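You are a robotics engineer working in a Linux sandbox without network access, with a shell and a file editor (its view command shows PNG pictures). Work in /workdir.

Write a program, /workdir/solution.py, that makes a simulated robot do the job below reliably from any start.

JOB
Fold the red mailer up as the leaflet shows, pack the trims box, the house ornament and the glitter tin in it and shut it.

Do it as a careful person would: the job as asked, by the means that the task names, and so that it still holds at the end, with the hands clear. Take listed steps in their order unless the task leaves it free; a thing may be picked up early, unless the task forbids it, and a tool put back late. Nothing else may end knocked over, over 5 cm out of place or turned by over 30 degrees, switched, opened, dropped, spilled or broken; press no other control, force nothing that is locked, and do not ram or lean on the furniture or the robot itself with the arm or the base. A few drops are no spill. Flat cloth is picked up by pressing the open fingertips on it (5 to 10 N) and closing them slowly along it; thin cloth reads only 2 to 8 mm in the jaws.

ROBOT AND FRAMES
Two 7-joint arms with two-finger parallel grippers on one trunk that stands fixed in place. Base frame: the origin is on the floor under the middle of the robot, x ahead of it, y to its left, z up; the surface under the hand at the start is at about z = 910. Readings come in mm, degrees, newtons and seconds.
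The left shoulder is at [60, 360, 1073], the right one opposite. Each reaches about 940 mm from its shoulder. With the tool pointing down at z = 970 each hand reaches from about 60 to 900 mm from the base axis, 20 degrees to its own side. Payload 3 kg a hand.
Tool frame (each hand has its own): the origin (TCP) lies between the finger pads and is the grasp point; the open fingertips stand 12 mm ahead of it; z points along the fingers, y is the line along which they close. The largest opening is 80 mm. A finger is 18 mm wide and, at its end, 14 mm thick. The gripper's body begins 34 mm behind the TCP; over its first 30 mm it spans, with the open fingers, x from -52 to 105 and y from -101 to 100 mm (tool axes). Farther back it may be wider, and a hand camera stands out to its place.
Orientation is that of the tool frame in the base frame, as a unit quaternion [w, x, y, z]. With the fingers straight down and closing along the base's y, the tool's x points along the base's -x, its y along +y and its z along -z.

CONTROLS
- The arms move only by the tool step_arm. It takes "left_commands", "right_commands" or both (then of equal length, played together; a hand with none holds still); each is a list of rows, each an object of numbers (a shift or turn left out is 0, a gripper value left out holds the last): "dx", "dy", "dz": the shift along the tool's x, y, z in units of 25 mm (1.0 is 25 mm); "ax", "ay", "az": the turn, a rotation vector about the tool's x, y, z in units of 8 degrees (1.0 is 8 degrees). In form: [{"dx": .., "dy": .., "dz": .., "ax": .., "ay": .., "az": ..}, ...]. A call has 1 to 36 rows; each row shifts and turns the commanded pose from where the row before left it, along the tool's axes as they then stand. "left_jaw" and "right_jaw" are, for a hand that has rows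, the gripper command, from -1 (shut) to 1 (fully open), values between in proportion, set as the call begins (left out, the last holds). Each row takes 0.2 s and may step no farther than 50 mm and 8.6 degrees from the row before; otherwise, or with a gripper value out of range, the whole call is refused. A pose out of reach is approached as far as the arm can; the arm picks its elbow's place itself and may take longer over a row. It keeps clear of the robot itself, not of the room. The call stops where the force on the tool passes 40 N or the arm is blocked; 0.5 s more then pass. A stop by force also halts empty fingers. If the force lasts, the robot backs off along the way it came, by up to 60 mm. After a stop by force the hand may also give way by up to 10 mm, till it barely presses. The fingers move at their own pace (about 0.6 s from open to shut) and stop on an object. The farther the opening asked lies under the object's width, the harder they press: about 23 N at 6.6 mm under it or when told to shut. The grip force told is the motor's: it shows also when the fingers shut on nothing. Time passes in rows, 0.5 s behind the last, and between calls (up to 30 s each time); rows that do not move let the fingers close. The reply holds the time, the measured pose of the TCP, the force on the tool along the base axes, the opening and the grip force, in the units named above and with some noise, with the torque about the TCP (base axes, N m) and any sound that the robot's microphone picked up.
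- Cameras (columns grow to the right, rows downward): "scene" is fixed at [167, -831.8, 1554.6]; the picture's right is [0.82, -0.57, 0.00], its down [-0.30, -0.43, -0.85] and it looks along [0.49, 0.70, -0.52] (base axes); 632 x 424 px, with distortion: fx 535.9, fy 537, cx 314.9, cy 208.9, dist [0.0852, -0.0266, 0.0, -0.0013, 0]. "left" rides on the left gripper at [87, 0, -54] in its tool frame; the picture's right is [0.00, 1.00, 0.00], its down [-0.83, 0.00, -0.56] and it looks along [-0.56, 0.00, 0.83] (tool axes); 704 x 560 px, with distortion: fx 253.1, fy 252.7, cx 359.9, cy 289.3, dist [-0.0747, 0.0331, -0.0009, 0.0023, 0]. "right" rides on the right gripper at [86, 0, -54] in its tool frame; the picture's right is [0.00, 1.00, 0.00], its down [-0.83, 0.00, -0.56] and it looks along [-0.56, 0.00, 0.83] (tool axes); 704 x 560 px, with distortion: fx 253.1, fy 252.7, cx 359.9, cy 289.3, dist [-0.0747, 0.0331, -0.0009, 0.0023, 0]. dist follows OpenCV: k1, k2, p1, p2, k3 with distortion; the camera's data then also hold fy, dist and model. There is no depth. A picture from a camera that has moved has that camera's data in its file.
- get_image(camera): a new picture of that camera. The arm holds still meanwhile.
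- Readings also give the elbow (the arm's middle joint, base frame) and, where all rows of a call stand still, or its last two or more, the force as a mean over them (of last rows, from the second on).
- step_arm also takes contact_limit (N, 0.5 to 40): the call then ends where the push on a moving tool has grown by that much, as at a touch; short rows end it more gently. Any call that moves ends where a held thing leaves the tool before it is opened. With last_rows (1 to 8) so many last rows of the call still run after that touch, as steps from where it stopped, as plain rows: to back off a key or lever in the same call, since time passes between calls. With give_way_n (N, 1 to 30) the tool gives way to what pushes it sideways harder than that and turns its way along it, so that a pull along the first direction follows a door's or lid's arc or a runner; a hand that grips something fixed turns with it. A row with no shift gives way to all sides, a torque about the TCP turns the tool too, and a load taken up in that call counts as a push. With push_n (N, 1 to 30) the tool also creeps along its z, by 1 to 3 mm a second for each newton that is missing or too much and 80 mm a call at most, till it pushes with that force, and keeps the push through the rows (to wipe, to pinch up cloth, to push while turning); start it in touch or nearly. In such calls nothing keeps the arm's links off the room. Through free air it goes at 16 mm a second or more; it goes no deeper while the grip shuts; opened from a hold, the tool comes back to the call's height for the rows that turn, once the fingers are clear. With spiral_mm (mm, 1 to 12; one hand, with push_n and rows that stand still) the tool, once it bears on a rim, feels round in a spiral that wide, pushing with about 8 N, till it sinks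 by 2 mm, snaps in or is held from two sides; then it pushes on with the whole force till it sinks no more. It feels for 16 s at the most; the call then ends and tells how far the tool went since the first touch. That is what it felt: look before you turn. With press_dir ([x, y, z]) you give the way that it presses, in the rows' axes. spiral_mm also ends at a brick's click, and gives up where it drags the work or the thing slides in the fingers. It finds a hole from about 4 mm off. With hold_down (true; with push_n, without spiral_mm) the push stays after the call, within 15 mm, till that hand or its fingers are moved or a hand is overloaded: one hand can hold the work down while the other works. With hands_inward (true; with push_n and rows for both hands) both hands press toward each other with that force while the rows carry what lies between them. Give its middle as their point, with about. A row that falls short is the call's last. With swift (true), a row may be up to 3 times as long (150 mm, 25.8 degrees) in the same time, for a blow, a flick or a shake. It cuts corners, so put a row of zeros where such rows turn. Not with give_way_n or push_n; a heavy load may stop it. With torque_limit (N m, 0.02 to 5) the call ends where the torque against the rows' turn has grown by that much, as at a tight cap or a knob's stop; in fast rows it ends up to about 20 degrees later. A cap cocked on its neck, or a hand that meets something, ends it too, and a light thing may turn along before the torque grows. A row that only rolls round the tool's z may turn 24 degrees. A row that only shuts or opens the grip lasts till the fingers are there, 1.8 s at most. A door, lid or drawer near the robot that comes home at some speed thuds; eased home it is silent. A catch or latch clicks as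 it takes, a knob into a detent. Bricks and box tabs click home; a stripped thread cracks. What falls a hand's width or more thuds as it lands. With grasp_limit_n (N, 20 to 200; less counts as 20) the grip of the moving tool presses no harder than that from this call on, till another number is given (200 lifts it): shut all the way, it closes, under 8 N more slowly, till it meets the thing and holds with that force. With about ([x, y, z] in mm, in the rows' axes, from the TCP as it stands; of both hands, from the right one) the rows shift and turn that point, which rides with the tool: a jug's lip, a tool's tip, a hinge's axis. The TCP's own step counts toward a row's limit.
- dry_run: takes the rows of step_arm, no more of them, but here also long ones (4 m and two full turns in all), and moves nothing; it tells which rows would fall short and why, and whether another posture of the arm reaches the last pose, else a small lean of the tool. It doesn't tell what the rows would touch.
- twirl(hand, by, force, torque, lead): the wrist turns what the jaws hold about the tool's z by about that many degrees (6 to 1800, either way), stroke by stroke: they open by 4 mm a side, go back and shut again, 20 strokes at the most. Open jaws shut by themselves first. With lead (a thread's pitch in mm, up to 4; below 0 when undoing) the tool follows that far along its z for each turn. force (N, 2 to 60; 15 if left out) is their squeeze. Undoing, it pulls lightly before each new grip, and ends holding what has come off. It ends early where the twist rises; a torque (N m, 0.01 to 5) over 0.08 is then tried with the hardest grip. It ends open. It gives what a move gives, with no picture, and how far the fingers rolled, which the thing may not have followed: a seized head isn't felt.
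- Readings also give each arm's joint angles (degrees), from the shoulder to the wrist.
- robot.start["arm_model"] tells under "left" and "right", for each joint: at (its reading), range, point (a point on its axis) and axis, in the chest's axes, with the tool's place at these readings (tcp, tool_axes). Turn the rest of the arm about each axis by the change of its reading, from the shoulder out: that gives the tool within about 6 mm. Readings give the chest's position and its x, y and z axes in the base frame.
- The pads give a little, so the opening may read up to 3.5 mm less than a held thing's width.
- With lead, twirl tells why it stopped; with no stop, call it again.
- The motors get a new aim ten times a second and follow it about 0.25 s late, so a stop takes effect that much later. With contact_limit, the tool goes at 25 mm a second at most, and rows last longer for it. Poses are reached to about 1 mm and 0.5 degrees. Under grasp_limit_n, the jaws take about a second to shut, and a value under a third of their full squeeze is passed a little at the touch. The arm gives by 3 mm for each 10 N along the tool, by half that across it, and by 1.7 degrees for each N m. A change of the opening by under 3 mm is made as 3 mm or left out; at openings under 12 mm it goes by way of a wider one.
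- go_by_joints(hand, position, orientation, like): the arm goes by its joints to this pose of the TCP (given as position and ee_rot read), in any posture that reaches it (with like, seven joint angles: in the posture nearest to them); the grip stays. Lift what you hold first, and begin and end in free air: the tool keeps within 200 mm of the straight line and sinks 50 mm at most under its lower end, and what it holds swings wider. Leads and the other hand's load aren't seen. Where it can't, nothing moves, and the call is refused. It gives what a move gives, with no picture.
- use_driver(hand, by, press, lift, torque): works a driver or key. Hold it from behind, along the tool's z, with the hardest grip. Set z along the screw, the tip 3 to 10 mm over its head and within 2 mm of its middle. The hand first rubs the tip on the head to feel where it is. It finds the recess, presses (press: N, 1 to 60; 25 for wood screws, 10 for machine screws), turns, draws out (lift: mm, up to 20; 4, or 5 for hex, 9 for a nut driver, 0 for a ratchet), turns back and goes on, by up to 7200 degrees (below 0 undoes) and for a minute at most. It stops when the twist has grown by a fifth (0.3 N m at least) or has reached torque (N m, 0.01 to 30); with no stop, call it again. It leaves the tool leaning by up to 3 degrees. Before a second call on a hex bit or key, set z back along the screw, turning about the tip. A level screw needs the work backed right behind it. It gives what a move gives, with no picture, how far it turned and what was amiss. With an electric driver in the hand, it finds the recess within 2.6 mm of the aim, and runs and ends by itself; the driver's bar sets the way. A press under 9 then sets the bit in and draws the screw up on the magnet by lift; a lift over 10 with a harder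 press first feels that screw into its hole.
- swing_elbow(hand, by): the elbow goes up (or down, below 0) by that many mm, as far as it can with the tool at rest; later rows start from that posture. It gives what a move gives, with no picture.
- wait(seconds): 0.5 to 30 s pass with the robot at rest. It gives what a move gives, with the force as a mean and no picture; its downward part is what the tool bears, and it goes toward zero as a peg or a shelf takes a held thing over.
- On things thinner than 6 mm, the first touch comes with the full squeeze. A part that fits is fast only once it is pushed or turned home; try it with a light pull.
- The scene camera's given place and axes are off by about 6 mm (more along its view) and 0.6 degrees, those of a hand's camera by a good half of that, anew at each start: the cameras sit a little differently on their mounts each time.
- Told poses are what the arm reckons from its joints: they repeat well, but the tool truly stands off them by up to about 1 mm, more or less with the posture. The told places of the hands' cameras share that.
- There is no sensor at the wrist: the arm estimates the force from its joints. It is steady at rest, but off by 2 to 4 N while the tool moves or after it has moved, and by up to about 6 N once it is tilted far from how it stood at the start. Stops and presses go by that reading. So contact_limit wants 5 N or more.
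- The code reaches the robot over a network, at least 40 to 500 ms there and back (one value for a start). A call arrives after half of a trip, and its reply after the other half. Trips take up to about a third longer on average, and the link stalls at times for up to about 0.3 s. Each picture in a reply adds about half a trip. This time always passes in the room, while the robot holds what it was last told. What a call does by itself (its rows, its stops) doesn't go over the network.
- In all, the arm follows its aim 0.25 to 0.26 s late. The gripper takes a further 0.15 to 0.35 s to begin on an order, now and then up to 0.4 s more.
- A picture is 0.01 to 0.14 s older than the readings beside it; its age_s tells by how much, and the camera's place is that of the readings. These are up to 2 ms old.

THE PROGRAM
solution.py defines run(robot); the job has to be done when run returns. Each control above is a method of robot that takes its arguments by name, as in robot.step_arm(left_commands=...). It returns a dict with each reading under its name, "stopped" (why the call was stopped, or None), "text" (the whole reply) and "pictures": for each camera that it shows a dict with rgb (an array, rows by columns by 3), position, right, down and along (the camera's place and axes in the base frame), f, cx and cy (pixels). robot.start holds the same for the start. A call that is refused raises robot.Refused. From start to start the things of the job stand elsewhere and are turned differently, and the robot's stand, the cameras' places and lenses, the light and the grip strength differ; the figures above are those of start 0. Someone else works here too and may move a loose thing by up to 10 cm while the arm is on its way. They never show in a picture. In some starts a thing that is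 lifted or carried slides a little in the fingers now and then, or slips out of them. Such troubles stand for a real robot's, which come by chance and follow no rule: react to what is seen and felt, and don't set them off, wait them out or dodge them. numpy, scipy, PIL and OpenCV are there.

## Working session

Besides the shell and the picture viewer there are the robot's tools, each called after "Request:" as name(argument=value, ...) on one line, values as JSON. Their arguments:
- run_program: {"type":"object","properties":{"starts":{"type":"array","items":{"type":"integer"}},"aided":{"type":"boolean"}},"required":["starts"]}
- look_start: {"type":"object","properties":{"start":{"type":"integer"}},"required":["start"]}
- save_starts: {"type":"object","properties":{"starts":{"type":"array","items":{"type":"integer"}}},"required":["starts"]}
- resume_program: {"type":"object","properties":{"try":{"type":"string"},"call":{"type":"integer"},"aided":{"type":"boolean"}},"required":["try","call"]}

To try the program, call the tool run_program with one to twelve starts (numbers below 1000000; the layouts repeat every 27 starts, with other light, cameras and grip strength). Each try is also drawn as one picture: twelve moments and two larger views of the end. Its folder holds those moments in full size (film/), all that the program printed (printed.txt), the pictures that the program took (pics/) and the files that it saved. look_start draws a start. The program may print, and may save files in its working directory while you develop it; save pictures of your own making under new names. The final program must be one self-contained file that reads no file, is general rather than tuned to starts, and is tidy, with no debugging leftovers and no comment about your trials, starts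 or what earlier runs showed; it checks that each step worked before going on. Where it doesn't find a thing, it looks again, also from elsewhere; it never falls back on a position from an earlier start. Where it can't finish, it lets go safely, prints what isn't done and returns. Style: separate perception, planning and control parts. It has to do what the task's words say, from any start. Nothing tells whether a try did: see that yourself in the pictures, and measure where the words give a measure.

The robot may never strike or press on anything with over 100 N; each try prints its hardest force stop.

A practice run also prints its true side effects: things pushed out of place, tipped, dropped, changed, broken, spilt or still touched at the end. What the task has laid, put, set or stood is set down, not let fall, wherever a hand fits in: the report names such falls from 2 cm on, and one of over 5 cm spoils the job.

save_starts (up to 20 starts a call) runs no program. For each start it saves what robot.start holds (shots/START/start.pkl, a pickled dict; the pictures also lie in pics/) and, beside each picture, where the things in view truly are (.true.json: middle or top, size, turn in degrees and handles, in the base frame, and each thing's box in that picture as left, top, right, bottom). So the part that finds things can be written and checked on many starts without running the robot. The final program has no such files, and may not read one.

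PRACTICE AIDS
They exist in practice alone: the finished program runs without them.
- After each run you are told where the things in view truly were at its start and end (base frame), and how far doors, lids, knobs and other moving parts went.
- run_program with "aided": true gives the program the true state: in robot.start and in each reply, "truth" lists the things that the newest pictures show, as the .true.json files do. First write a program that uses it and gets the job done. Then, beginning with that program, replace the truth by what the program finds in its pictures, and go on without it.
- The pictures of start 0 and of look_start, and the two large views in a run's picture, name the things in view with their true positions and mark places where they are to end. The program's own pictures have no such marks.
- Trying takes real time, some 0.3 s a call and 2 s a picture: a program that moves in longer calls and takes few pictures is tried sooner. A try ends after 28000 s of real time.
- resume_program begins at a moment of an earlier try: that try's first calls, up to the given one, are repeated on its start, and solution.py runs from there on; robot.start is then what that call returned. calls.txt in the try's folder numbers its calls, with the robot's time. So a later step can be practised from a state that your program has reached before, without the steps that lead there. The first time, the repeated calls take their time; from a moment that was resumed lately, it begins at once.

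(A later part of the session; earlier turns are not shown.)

```bash
cd /workdir; ls -d runs/* | tail -12; ls -l --time-style=full-iso runs/*/survey.pkl | cut -c30-
```

```text
runs/082_start0
runs/082_start1
runs/082_start11
runs/082_start15
runs/082_start17
runs/082_start19
runs/082_start22
runs/082_start24
runs/082_start26
runs/082_start3
runs/082_start6
runs/082_start8
8417 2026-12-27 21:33:28.186891445 +0000 runs/082_start0/survey.pkl
8523 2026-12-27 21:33:26.830891506 +0000 runs/082_start1/survey.pkl
8057 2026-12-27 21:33:27.526891474 +0000 runs/082_start11/survey.pkl
8471 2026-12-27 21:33:17.646891918 +0000 runs/082_start15/survey.pkl
7756 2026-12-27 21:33:05.046892484 +0000 runs/082_start17/survey.pkl
7635 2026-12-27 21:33:05.454892466 +0000 runs/082_start19/survey.pkl
8005 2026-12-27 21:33:16.406891974 +0000 runs/082_start22/survey.pkl
8157 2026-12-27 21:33:06.146892435 +0000 runs/082_start24/survey.pkl
8160 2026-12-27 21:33:02.550892596 +0000 runs/082_start26/survey.pkl
8825 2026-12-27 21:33:17.858891909 +0000 runs/082_start3/survey.pkl
7906 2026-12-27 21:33:24.990891588 +0000 runs/082_start6/survey.pkl
8816 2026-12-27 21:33:14.278892069 +0000 runs/082_start8/survey.pkl
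```

```bash
cd /workdir; ls; cat build.sh; wc -l src/*.py seq.py lib.py geo.py mock.py
```

```text
__pycache__
build.sh
dv.py
geo.py
last.sh
lay.py
lib.py
main.py
mock.py
mont.py
pics
runs
s2.pkl
seq.py
shots
solution.py
src
start0
t1.py
t2.py
t3.py
t4.py
t5.py
t6.py
t7.py
t8.py
view
cd /workdir; cat src/p?_*.py > main.py
  209 src/p1_model.py
  269 src/p2_see.py
  143 src/p5_control.py
  456 seq.py
  120 lib.py
  132 geo.py
   26 mock.py
 1355 total
```

```bash
cd /workdir; cat src/p1_model.py
```

```text
"""Fold a roll-end mailer, pack three things in it and shut it, with two arms.

Lengths are in mm, angles in degrees, poses are 4 x 4 matrices. The mailer's frame has its origin
under the middle of the base panel, with u (x) to the right, v (y) toward the lid and z up.
The parts of this file: models, perception, planning, control and the job's steps.
"""
import itertools
import re

import cv2
import numpy as np
from scipy import ndimage
from scipy.spatial.transform import Rotation

SIDES = {"right": 1, "left": -1}


class Trouble(Exception):
    """A step did not go as planned."""


# =================================================================================================
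# Models: poses, the mailer, the things and the hand
# =================================================================================================

def sin(angle):
    return np.sin(np.radians(angle))


def cos(angle):
    return np.cos(np.radians(angle))


def bearing(x, y):
    return np.degrees(np.arctan2(y, x))


def wrap(angle, period=360):
    return (angle + period / 2) % period - period / 2


def shift(x=0.0, y=0.0, z=0.0):
    pose = np.eye(4)
    pose[:3, 3] = x, y, z
    return pose


def turn(axis, angle, about=(0, 0, 0)):
    """A turn about the line along "x", "y" or "z" through the given point."""
    i, j = {"x": (1, 2), "y": (2, 0), "z": (0, 1)}[axis]
    pose = np.eye(4)
    pose[i, i] = pose[j, j] = cos(angle)
    pose[j, i], pose[i, j] = sin(angle), -sin(angle)
    pose[:3, 3] = about - pose[:3, :3] @ about
    return pose


def make_pose(position, axes):
    pose = shift(*position)
    pose[:3, :3] = axes[:3, :3]
    return pose


def inverse(pose):
    return make_pose(-pose[:3, :3].T @ pose[:3, 3], pose[:3, :3].T)


def apply(pose, points):
    return np.asarray(points, float) @ pose[:3, :3].T + pose[:3, 3]


def flat_pose(x, y, z, yaw):
    return shift(x, y, z) @ turn("z", yaw)


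def yaw_of(pose):
    return bearing(pose[0, 0], pose[1, 0])


def mirrored(pose, side):
    """A tool pose written for the mailer's right side (1), on the given side."""
    return np.diag([side, 1.0, 1, 1]) @ pose @ np.diag([1.0, side, 1, 1])


def downward(azimuth, pitch=0.0, roll=0.0):
    """The hand pointing down, its camera toward the azimuth. Pitch leans its top toward the
    camera, roll leans it toward the tool's y."""
    return turn("z", azimuth) @ np.diag([1.0, -1, -1, 1]) @ turn("y", -pitch) @ turn("x", roll)


def pointing(z, x):
    """The hand with its fingers along z and its camera toward x."""
    return make_pose((0, 0, 0), np.column_stack([x, np.cross(z, x), z]))


def placed(point, axes, tool_point=(0, 0, 0)):
    """The tool pose with these axes that has its tool_point at the point."""
    return make_pose(point - axes[:3, :3] @ tool_point, axes)


def backed(pose, distance):
    return pose @ shift(z=-distance)


def raised(pose, height):
    return shift(z=height) @ pose


CARD = 3.0                                       # thickness; the creases lie in its middle
FRONT_V, BACK_V, LID_V, TUCK_V = -54.1, 54.1, 122.1, 226.0
EAR_U, WING_U, OUTER_U, TOP_U, INNER_U, END_U = 94.9, 86.7, 98.3, 166.2, 173.1, 239.0
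FRONT_HEIGHT = 66.5


def blank_panels():
    """name: (parent, the crease's axis, its place, its sense, outline) of the flat blank."""
    def strip(u, v0, v1):
        return [(-u, v0), (u, v0), (u, v1), (-u, v1)]

    panels = {
        "base": (None, "x", 0, 0, strip(OUTER_U, FRONT_V, BACK_V)),
        "front": ("base", "x", FRONT_V, -1, strip(EAR_U, FRONT_V - FRONT_HEIGHT, FRONT_V)),
        "back": ("base", "x", BACK_V, 1, strip(EAR_U, BACK_V, LID_V)),
        "lid": ("back", "x", LID_V, 1, strip(WING_U, LID_V, TUCK_V)),
        "tuck": ("lid", "x", TUCK_V, 1, [(-82, TUCK_V), (82, TUCK_V), (82, 270), (76, 281),
                                         (65, 287), (-65, 287), (-76, 281), (-82, 270)]),
    }
    ear = [(EAR_U, 56), (143, 56), (143, 104.5), (118, 118.5), (EAR_U, 120)]
    flaps = {
        "front ear": ("front", EAR_U, [(u, -v) for u, v in ear]),
        "back ear": ("back", EAR_U, ear),
        "wing": ("lid", WING_U, [(WING_U, 125), (105, 130), (122, 141), (135, 154), (144, 168),
                                 (144, 200), (WING_U, 220.8)]),
        "outer": ("base", OUTER_U, [(OUTER_U, -54.3), (TOP_U, -54.3), (TOP_U, 54.3),
                                    (OUTER_U, 54.3)]),
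        "top": ("outer", TOP_U, [(TOP_U, -51), (INNER_U, -51), (INNER_U, 51), (TOP_U, 51)]),
        "inner": ("top", INNER_U, [(INNER_U, -50.5), (END_U, -47), (END_U, 47), (INNER_U, 50.5)]),
    }
    for (side, sign), (name, (parent, u, outline)) in itertools.product(SIDES.items(), flaps.items()):
        parent = f"{side} {parent}" if parent in flaps else parent
        panels[f"{side} {name}"] = (parent, "y", sign * u, -sign, [(sign * a, b) for a, b in outline])
    return panels


PANELS = blank_panels()
CREASES = list(PANELS)[1:]


def crease_turn(name, angle):
    """How a panel moves against its parent when its crease is folded by the angle."""
    _, axis, place, sense, _ = PANELS[name]
    about = (0, place, CARD / 2) if axis == "x" else (place, 0, CARD / 2)
    return turn(axis, sense * angle, about)


def mailer_pose(state):
    return flat_pose(state["x"], state["y"], state["z"], state["yaw"])


def panel_poses(state):
    """The poses of all panels, from a state that holds x, y, z, yaw and the creases' angles."""
    poses = {"base": mailer_pose(state)}
    for name in CREASES:
        poses[name] = poses[PANELS[name][0]] @ crease_turn(name, state[name])
    return np.array(list(poses.values()))


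THING_HEIGHT = 18.0
THINGS = {                                       # outlines seen from above; the width is along x
    "trims box": [(-25, -40), (25, -40), (25, 40), (-25, 40)],
    "house ornament": [(-25, -37.5), (25, -37.5), (25, 12.5), (0, 37.5), (-25, 12.5)],
    "glitter tin": [(26 * cos(a), 26 * sin(a)) for a in range(0, 360, 20)],
}

TIP = 12.0                                       # the fingertips stand this far ahead of the TCP
FINGER = 14.0                                    # a fingertip's thickness
HALF_FINGER = 9.0                                # half of its width
OPEN = 80.0
WRIST = 220.0                                    # the wrist lies this far behind the TCP


def corners(xs, ys, zs):
    return list(itertools.product(xs, ys, zs))


def hand_parts(opening):
    """The gripper as convex parts, each given by its corners in the tool frame."""
    parts = [
        corners((-19, 19), (-101, 101), (-34,)) + corners((-26, 26), (-98, 98), (-100,)),
        corners((-34, 34), (-90, 90), (-105, -150)),
        corners((-52, -26), (-17, 17), (-45, -82)),
        [(x, y, z) for x, z in ((78, -61), (96, -48), (110, -69), (91, -83)) for y in (-14, 14)],
        [(x, y, z) for x, z in ((26, -90), (26, -102), (82, -66), (86, -78)) for y in (-6, 6)],
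        [(45 * cos(a), 45 * sin(a), z) for a in range(0, 360, 45) for z in (-105, -WRIST - 50)],
    ]
    for s in (1, -1):
        pad, back = s * opening / 2, s * (opening / 2 + FINGER)
        waist = corners((-HALF_FINGER, HALF_FINGER), (pad, back), (-8,))
        parts.append(waist + corners((-HALF_FINGER, HALF_FINGER), (pad, back), (TIP,)))
        parts.append(waist + corners((-10.5, 10.5), (pad + 2 * s, back + 12 * s), (-34,)))
    return [np.array(part, float) for part in parts]


def wire_points(part, count):
    """Points on the lines between all the corners of a convex part."""
    first, second = np.triu_indices(len(part), 1)
    share = np.linspace(0, 1, count)[:, None, None]
    return (part[first] * share + part[second] * (1 - share)).reshape(-1, 3)
```

```bash
cd /workdir; cat src/p2_see.py
```

```text
# =================================================================================================
# Perception
# =================================================================================================

MOUNT_KEYS = {camera: [f"{camera} mount {i}" for i in range(6)] for camera in (*SIDES, "scene")}


def sample(image, pixels):
    """The image's values at (..., 2) pixel places; 0 outside of it."""
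    flat = np.clip(pixels, -9, 9999).reshape(-1, pixels.shape[-2], 2).astype(np.float32)
    values = cv2.remap(image, flat, None, cv2.INTER_LINEAR, borderValue=0)
    return values.reshape(pixels.shape[:-1] + image.shape[2:])


class View:
    """A picture without its distortion, with what in it is red and what the robot hides."""

    def __init__(self, camera, picture, hands):
        """hands: name: (pose, opening, elbow) at the time of the picture."""
        self.camera = camera
        self.focal = np.array([picture["f"], picture.get("fy", picture["f"])])
        self.centre = np.array([picture["cx"], picture["cy"]])
        axes = np.column_stack([picture[key] for key in ("right", "down", "along")])
        self.told = make_pose(picture["position"], Rotation.from_matrix(axes).as_matrix())
        lens = np.diag([*self.focal, 1.0])
        lens[:2, 2] = self.centre
        distortion = np.array(picture.get("dist", np.zeros(5)), float)
        rgb = np.asarray(picture["rgb"], np.float32)
        self.rgb = cv2.GaussianBlur(cv2.undistort(rgb, lens, distortion), (0, 0), 0.6)
        covered = cv2.undistort(np.ones(rgb.shape[:2], np.float32), lens, distortion) > 0.99
        shown = (covered & ~self._robot_mask(hands)).astype(np.uint8)
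        self.shown = cv2.erode(shown, np.ones((7, 7)), borderValue=0).astype(np.float32)
        r, g, b = cv2.split(self.rgb)
        self.red_level = np.maximum(np.minimum(r - g, r - 2 * g + b), 0)
        self.red = np.clip((self.red_level / (r + 12) - 0.12) / 0.3, 0, 1)

    def pose(self, state):
        """The camera's pose, corrected by the mount errors that the state holds."""
        error = [state.get(key, 0.0) for key in MOUNT_KEYS[self.camera]]
        return self.told @ make_pose(error[:3], Rotation.from_rotvec(error[3:], True).as_matrix())

    def project(self, points, state):
        """Pixels of base frame points; those behind the camera land far outside."""
        local = apply(inverse(self.pose(state)), points)
        pixels = local[..., :2] / np.maximum(local[..., 2:], 1) * self.focal + self.centre
        return np.where(local[..., 2:] > 5, np.clip(pixels, -9000, 9000), -9000)

    def rays(self, pixels, state):
        local = np.concatenate([(pixels - self.centre) / self.focal, np.ones_like(pixels[:, :1])], 1)
        return local @ self.pose(state)[:3, :3].T

    def _robot_mask(self, hands):
        mask = np.zeros(self.rgb.shape[:2], np.uint8)
        cube = np.array(corners((-55, 55), (-55, 55), (-55, 55)))
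        for name, (pose, opening, elbow) in hands.items():
            parts = [apply(pose, part) for part in hand_parts(opening)]
            if name == self.camera:
                parts = parts[:1] + parts[6:]
            else:
                parts.append(np.vstack([apply(pose, (0, 0, -WRIST)) + cube, elbow + cube]))
            for part in parts:
                pixels = self.project(wire_points(part, 9), {})
                pixels = pixels[pixels[:, 0] > -9000]
                if len(pixels) > 2:
                    cv2.fillConvexPoly(mask, cv2.convexHull(pixels.astype(np.int32)), 1)
        margin = 5 if self.camera == "scene" else 17
        return cv2.dilate(mask, np.ones((margin, margin))) > 0


class Rims:
    """Points along the rims of all panels, and the panels' outlines as half planes."""

    def __init__(self, spacing=5.0):
        points, normals, panel, self.planes = [], [], [], []
        for index, (*_, outline) in enumerate(PANELS.values()):
            outline = np.array(outline, float)
            planes = []
            for a, b in zip(outline, np.roll(outline, -1, 0)):
                length = np.linalg.norm(b - a)
                normal = np.array([b[1] - a[1], a[0] - b[0]]) / length
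                normal *= np.sign(normal @ (a - outline.mean(0)))
                planes.append([*normal, -normal @ a])
                count = max(1, int(length / spacing))
                points += [a + (b - a) * (k + 0.5) / count for k in range(count)]
                normals += [normal] * count
                panel += [index] * count
            self.planes.append(np.array(planes))
        self.points, self.normals, self.panel = np.array(points), np.array(normals), np.array(panel)
        self.cut = np.array([not self._is_crease(p) for p in self.points])

    def _is_crease(self, point):
        return sum((planes[:, :2] @ point + planes[:, 2]).max() < 0.1 for planes in self.planes) > 1

    def depths(self, poses, eye, rays):
        """For each ray from the eye, how many ray lengths away it meets the nearest panel."""
        nearest = np.full(len(rays), np.inf)
        for pose, planes in zip(poses, self.planes):
            start, along = apply(inverse(pose), eye), rays @ pose[:3, :3]
            depth = (CARD * (start[2] > CARD / 2) - start[2]) / (along[:, 2] + 1e-9)
            spot = start[:2] + depth[:, None] * along[:, :2]
            hit = (depth > 0) & ((spot @ planes[:, :2].T + planes[:, 2]).max(1) < 0)
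            nearest = np.where(hit, np.minimum(nearest, depth), nearest)
        return nearest

    def contour(self, view, state):
        """The rim points at which red should end in this view: their panels, their places on
        these, their pixels and the outward directions there."""
        poses, eye = panel_poses(state), view.pose(state)[:3, 3]
        eyes = np.array([apply(inverse(pose), eye) for pose in poses])[self.panel]
        face = CARD * (eyes[:, 2] > CARD / 2)
        local = np.column_stack([self.points, face])

        def pixels_at(offset):
            return view.project(on_panels(poses, self.panel, local + offset), state)

        pixels = pixels_at(0)
        zero = np.zeros(len(local))
        along = pixels_at(np.column_stack([-self.normals[:, 1], self.normals[:, 0], zero])) - pixels
        out = along[:, ::-1] * (1, -1) / (np.linalg.norm(along, axis=1, keepdims=True) + 1e-9)
        out *= np.sign(((pixels_at(np.column_stack([self.normals, zero])) - pixels) * out).sum(1))[:, None]
        cut_width = ((pixels_at(np.column_stack([zero, zero, CARD - 2 * face])) - pixels) * out).sum(1)
        rays = on_panels(poses, self.panel, local) - eye
        in_front = self.depths(poses, eye, rays) > 1 - 1.5 / np.linalg.norm(rays, axis=1)
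        outside, inside = (np.isfinite(self.depths(poses, eye, view.rays(pixels + d * out, state)))
                           for d in (3, -3))
        standing = np.abs(poses[self.panel, 2, 2]) < 0.9
        use = in_front & inside & (~outside | (self.cut & standing & (cut_width > 1.5)))
        use &= sample(view.shown, pixels) > 0.99
        return self.panel[use], local[use], pixels[use], out[use]


def on_panels(poses, panel, local):
    return np.einsum("nij,nj->ni", poses[panel, :3, :3], local) + poses[panel, :3, 3]


RIMS = Rims()


def find_edges(level, soft, pixels, out, reach):
    """Searches along the outward lines for the places where a colour ends. soft says how surely a
    pixel has that colour, level how much of it. Gives the offsets in pixels, NaN where none."""
    steps = np.arange(-reach - 3, reach + 3.01, 0.5)
    line = pixels[:, None] + steps[None, :, None] * out[:, None]
    drop = -ndimage.gaussian_filter1d(sample(soft, line), 2.0, axis=1, order=1, mode="nearest")
    best = np.argmax(drop * np.exp(-(steps / reach) ** 2 / 2) * (np.abs(steps) <= reach), axis=1)
    slope = np.maximum(-np.gradient(sample(level, line), axis=1), 0) ** 2
    slope *= np.abs(steps - steps[best][:, None]) <= 2.5
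    offsets = slope @ steps / (slope.sum(1) + 1e-9)
    return np.where(drop[np.arange(len(best)), best] > 0.05, offsets, np.nan)


def solve(misses, state, prior, spread, scale):
    """A few robust Gauss-Newton steps on the keys of spread, which pulls them toward the prior."""
    state, keys = dict(state), list(spread)
    pull = np.array([1 / spread[key] ** 2 for key in keys])
    miss = misses(state)
    slopes = np.column_stack([(misses({**state, key: state[key] + 0.05}) - miss) / 0.05 for key in keys])
    away = np.array([state[key] - prior[key] for key in keys])
    step = np.zeros(len(keys))
    for _ in range(6):
        weights = 0.3 / (1 + ((miss + slopes @ step) / scale) ** 2) ** 2 / scale ** 2
        normal = (slopes.T * weights) @ slopes + np.diag(pull)
        step = -np.linalg.solve(normal, (slopes.T * weights) @ miss + pull * away)
    state.update({key: state[key] + change for key, change in zip(keys, step)})
    return state, miss + slopes @ step


def fit_mailer(views, prior, spread, reaches=(14, 9, 6, 4, 3, 3)):
    """Fits the mailer's rims to the red in the views. Gives the state and the share of the rims
    that was found where the state has them."""
    state, share = dict(prior), 0.0
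    for reach in reaches:
        found, expected = [], 0
        for view in views:
            panel, local, pixels, out = RIMS.contour(view, state)
            expected += len(panel)
            if len(panel):
                offsets = find_edges(view.red_level, view.red, pixels, out, reach)
                edges = pixels + np.nan_to_num(offsets)[:, None] * out
                ok = np.isfinite(offsets) & (sample(view.shown, edges) > 0.99)
                found.append((view, panel[ok], local[ok], edges[ok], out[ok]))
        if sum(len(item[1]) for item in found) < 20:
            return state, 0.0

        def misses(guess):
            poses = panel_poses(guess)
            return np.concatenate([((view.project(on_panels(poses, panel, local), guess) - edges) * out).sum(1)
                                   for view, panel, local, edges, out in found])

        state, miss = solve(misses, state, prior, spread, max(reach / 2.5, 1.0))
        share = np.count_nonzero(np.abs(miss) < 1.5) / expected
    return state, share


class Overlap:
    """Scores states by how much red their panels cover, less what they cover that isn't red."""

    SHRINK = 3

    def __init__(self, views):
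        self.views = views
        self.gains = [((2 * view.red - 1) * view.shown)[::self.SHRINK, ::self.SHRINK] for view in views]
        self.outlines = [np.array([(u, v, CARD / 2) for u, v in panel[-1]]) for panel in PANELS.values()]
        self.breaks = np.cumsum([len(outline) for outline in self.outlines])[:-1]

    def __call__(self, state):
        points = np.vstack([apply(*pair) for pair in zip(panel_poses(state), self.outlines)])
        score = 0.0
        for view, gain in zip(self.views, self.gains):
            mask = np.zeros(gain.shape, np.uint8)
            for outline in np.split(view.project(points, state), self.breaks):
                if outline.min() > -9000:
                    cv2.fillConvexPoly(mask, np.int32(outline * 8 / self.SHRINK), 1, shift=3)
            score += gain[mask > 0].sum()
        return score

    def scan(self, state, **choices):
        """The best of all combinations of the choices, the first of them where several are equal."""
        options = ({**state, **dict(zip(choices, values))} for values in itertools.product(*choices.values()))
        return max(options, key=self)


class Grid:
    """Cells on a level plane: rows go along the base's x, columns along its y."""

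    def __init__(self, x_range, y_range, cell):
        self.cell, self.corner = cell, np.array([x_range[0], y_range[0]], float)
        self.x, self.y = np.meshgrid(np.arange(*x_range, cell), np.arange(*y_range, cell), indexing="ij")

    def index(self, points):
        return (np.asarray(points)[..., :2] - self.corner) / self.cell

    def place(self, index):
        return self.corner + np.asarray(index) * self.cell

    def pixels(self, view, z, state):
        return view.project(np.stack([self.x, self.y, np.full(self.x.shape, z)], -1), state)

    def cover(self, outlines):
        """The cells under convex outlines."""
        mask = np.zeros(self.x.shape, np.uint8)
        for outline in outlines:
            cv2.fillConvexPoly(mask, np.int32(self.index(outline)[:, ::-1] * 8), 1, shift=3)
        return mask > 0


def blank_outlines(pose):
    return [apply(pose, [(u, v, 0) for u, v in panel[-1]]) for panel in PANELS.values()]


def search_blank(views, state):
    """Looks for the flat blank anywhere in reach. Gives the state and the share of it seen red."""
    grid = Grid((0, 1400), (-800, 900), 6.0)
    red, shown = np.zeros((2, *grid.x.shape), np.float32)
    for view in views:
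        pixels = grid.pixels(view, state["z"] + CARD, state)
        red += sample(view.red * view.shown, pixels)
        shown += sample(view.shown, pixels)
    evidence = ((2 * red - shown) / np.maximum(shown, 1)).astype(np.float32)
    patch = Grid((-306, 307), (-306, 307), grid.cell)
    best = (-np.inf, state)
    for yaw in range(-180, 180, 4):
        shape = patch.cover(blank_outlines(turn("z", yaw))).astype(np.float32)
        scores = cv2.matchTemplate(evidence, shape, cv2.TM_CCORR) / shape.sum()
        x, y = grid.place(np.unravel_index(scores.argmax(), scores.shape)) - patch.corner
        best = max(best, (scores.max(), {**state, "x": x, "y": y, "yaw": yaw}), key=lambda b: b[0])
    return best[1], best[0]
```

```bash
cd /workdir; cat src/p5_control.py; cat solution.py; cat t8.py
```

```text
# =================================================================================================
# Control
# =================================================================================================

class OutOfReach(Trouble):
    """The arm can't follow a path; nothing of its last part was moved."""


class LostGrip(Trouble):
    """What a hand held has left its fingers."""


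def rotation_between(a, b):
    return Rotation.from_matrix(a[:3, :3].T @ b[:3, :3]).as_rotvec(degrees=True)


def lean_and_azimuth(pose, hand):
    """The hand's lean as a rotation vector, and its camera's azimuth within the wrist's range."""
    z = pose[:3, 2]
    axis = np.cross((0, 0, -1.0), z)
    size = np.linalg.norm(axis)
    lean = axis / max(size, 1e-9) * bearing(-z[2], size)
    x = Rotation.from_rotvec(-lean, degrees=True).apply(pose[:3, 0])
    lowest = (-70 if hand == "left" else -290) - 60 * z[1]
    return lean, (bearing(x[0], x[1]) - lowest) % 360 + lowest


def between(a, b, hand, step, swing=7.5):
    """Poses from a to b, no more than a step and a swing apart, b included."""
    way, rotation = b[:3, 3] - a[:3, 3], rotation_between(a, b)
    angle = np.linalg.norm(rotation)
    if angle < 25:
        def axes(k):
            return a[:3, :3] @ Rotation.from_rotvec(rotation * k, degrees=True).as_matrix()
    else:
        (lean, azimuth), (end_lean, end_azimuth) = lean_and_azimuth(a, hand), lean_and_azimuth(b, hand)
        angle = abs(end_azimuth - azimuth) + np.linalg.norm(end_lean - lean)

        def axes(k):
            leaning = Rotation.from_rotvec(lean + (end_lean - lean) * k, degrees=True).as_matrix()
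            return leaning @ downward(azimuth + (end_azimuth - azimuth) * k)[:3, :3]
    count = int(np.ceil(max(np.linalg.norm(way) / step, angle / swing, 0.5) - 1e-6))
    return [make_pose(a[:3, 3] + way * k, axes(k)) for k in np.arange(1, count + 1) / count]


def rows_along(poses):
    rows = []
    for a, b in zip(poses, poses[1:]):
        values = [*apply(inverse(a), b[:3, 3]) / 25, *rotation_between(a, b) / 8]
        rows.append(dict(zip(("dx", "dy", "dz", "ax", "ay", "az"), map(float, values))))
    return rows


class Arms:
    """Moves the hands along base frame poses and keeps the newest readings."""

    ROWS = 36

    def __init__(self, robot):
        self.robot, self.reading = robot, robot.start
        self.aim = {hand: self.pose(hand) for hand in SIDES}
        self.clicks = 0

    def pose(self, hand):
        quaternion = np.roll(self.reading[f"{hand}_ee_rot"], -1)
        return make_pose(self.reading[f"{hand}_position"], Rotation.from_quat(quaternion).as_matrix())

    def force(self, hand):
        return np.array(self.reading[f"{hand}_force"])

    def opening(self, hand):
        return self.reading[f"{hand}_gripper_width"]

    def view(self, camera, picture=None):
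        if picture is None:
            reply = self.robot.get_image(camera=camera)
            self.clicks += "click" in self._heard(reply)
            picture = reply["pictures"][camera]
        hands = {hand: (self.pose(hand), self.opening(hand), np.array(self.reading[f"{hand}_elbow"]))
                 for hand in SIDES}
        return View(camera, picture, hands)

    def reaches(self, paths):
        """Whether the arms can follow the paths, told without moving."""
        return self._in_reach({f"{hand}_commands": rows_along([self.aim[hand], *poses[:self.ROWS]])
                               for hand, poses in self._fill(paths, 120, 25).items()})

    def move(self, paths, jaws=None, step=40.0, settle=False, carrying=False, **options):
        """Moves each hand through its poses. jaws: the openings asked as the move begins.
        settle: the move ends in free air, where the aim can be set to the measured pose.
        Gives True if a contact_limit ended it."""
        ahead = self._fill(paths, step)
        openings = {f"{hand}_jaw": float(opening) * 2 / OPEN - 1 for hand, opening in (jaws or {}).items()}
        while any(ahead.values()):
            commands = {f"{hand}_commands": rows_along([self.aim[hand], *poses[:self.ROWS]])
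                        for hand, poses in ahead.items()}
            length = max(sum(np.abs(list(row.values())).sum() for row in rows) for rows in commands.values())
            if length > 2.5 and not self._in_reach(commands):
                raise OutOfReach(f"a move of the {' and '.join(paths)} hand is out of reach")
            try:
                self.reading = self.robot.step_arm(**commands, **openings, **options)
            except self.robot.Refused as refusal:
                raise Trouble(f"a move was refused: {refusal}")
            self.clicks += "click" in self._heard(self.reading)
            stop = self.reading["stopped"]
            if not stop:
                self.aim.update({hand: poses[:self.ROWS][-1] for hand, poses in ahead.items()})
                ahead = {hand: poses[self.ROWS:] for hand, poses in ahead.items()}
                continue
            self.aim.update({hand: self.pose(hand) for hand in paths})
            if "held thing" not in stop:
                if "contact_limit" in options and "passed its limit" not in stop:
                    return True
                raise Trouble(stop.split(";")[0])
            if carrying:
                raise LostGrip("the thing left the fingers")
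            row = re.search(r"row (\d+)", stop)
            done = min(int(row.group(1)) if row else self.ROWS, len(next(iter(ahead.values()))))
            ahead = self._fill({hand: poses[done - 1:] for hand, poses in ahead.items()}, step)
        if settle:
            self.aim.update({hand: self.pose(hand) for hand in paths})
        return False

    def _fill(self, paths, step, swing=7.5):
        """Equally long lists of poses, a row apart, that lead through the paths."""
        filled = {}
        for hand, path in paths.items():
            filled[hand] = [pose for a, b in zip([self.aim[hand], *path], path)
                            for pose in between(a, b, hand, step, swing)]
        count = max(map(len, filled.values()))
        return {hand: poses + poses[-1:] * (count - len(poses)) for hand, poses in filled.items()}

    def _in_reach(self, commands):
        try:
            return self.robot.dry_run(**commands)["text"].startswith("every row is in reach")
        except self.robot.Refused:
            return False

    @staticmethod
    def _heard(reply):
        return "".join(line for line in reply["text"].splitlines() if line.startswith("heard"))

import sys; sys.path.insert(0,'/workdir')
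from main import *
import pickle
def look(target,az,pitch,D): return placed(np.array(target),downward(az,pitch),(0,0,D))
def run(robot):
    a=Arms(robot); V=[a.view(c,p) for c,p in robot.start['pictures'].items()]; tr=list(robot.start['truth'])
    raw=[]
    def shot(c):
        r=robot.get_image(camera=c); tr.extend(r['truth']); raw.append((c,r['pictures'][c],{k:v for k,v in a.reading.items() if k!='pictures'})); print(list(r.keys()))
    s={k:0. for k in CREASES+sum(MOUNT_KEYS.values(),[])}; s['z']=910.
    s,q=search_blank(V,s); cx,cy,_=apply(mailer_pose(s),(0,60,0)); cy=np.clip(cy,0,180)
    raw+=[(c,p,{k:v for k,v in a.reading.items() if k!='pictures'}) for c,p in robot.start['pictures'].items()]
    for x,dy,az,pitch,D in((min(cx,640),70,-100,20,240),(min(cx,640)-40,80,-160,32,230),(min(cx,600),170,115,-20,250)):
        a.move({h:[look((x,cy-k*dy,910),k*az,pitch,D)]*3 for h,k in SIDES.items()},settle=True)
        shot('left'); shot('right')
    shot('scene')
    pickle.dump((raw,tr),open('survey.pkl','wb'))
from main import *
import pickle,time,sys
from lay import things
def hands(r): 
    return {h:(make_pose(r[h+'_position'],Rotation.from_quat(np.roll(r[h+'_ee_rot'],-1)).as_matrix()),r[h+'_gripper_width'],np.array(r[h+'_elbow'])) for h in SIDES}
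def draw(view,state,reach=3):
    im=np.ascontiguousarray(np.clip(view.rgb*(0.5+0.7*view.shown[...,None]),0,255).astype(np.uint8)[:,:,::-1])
    panel,local,px,out=RIMS.contour(view,state)
    if len(px):
        off=find_edges(view.red_level,view.red,px,out,reach)
        for p,o in zip(px,off): cv2.circle(im,tuple(np.int32(p*8)),6,(0,255,0) if abs(o)<1 else (0,255,255) if np.isfinite(o) else (255,0,255),-1,cv2.LINE_AA,3)
    return im
if __name__=='__main__':
  for n in range(27):
    st=pickle.load(open(f'shots/{n}/start.pkl','rb')); t0=time.time()
    V=[View(c,p,hands(st)) for c,p in st['pictures'].items()]; t1=time.time()
    s={k:0. for k in CREASES+sum(MOUNT_KEYS.values(),[])}; s['z']=910.
    s,q=search_blank(V,s); t2=time.time()
    sp={'x':20,'y':20,'yaw':5}
    for c,K in MOUNT_KEYS.items(): sp.update(dict(zip(K,np.array([3.5,3.5,5,.35,.35,.35])*(1.7 if c=='scene' else 1))))
    f,sh=fit_mailer(V,s,sp); m=[t for t in things(n) if t['name']=='red mailer'][0]
    print(n,'%.2f %.2f'%(q,sh),np.round([f['x']-m['centre'][0],f['y']-m['centre'][1],wrap(f['yaw']-m['yaw'])],1),np.round([f[k] for k in MOUNT_KEYS['left']+MOUNT_KEYS['right']],1),'%.1f %.1f %.1f'%(t1-t0,t2-t1,time.time()-t2))
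    if n==4:
        from mont import mont; mont([draw(v,f) for v in V],'view/a.png',2)
```

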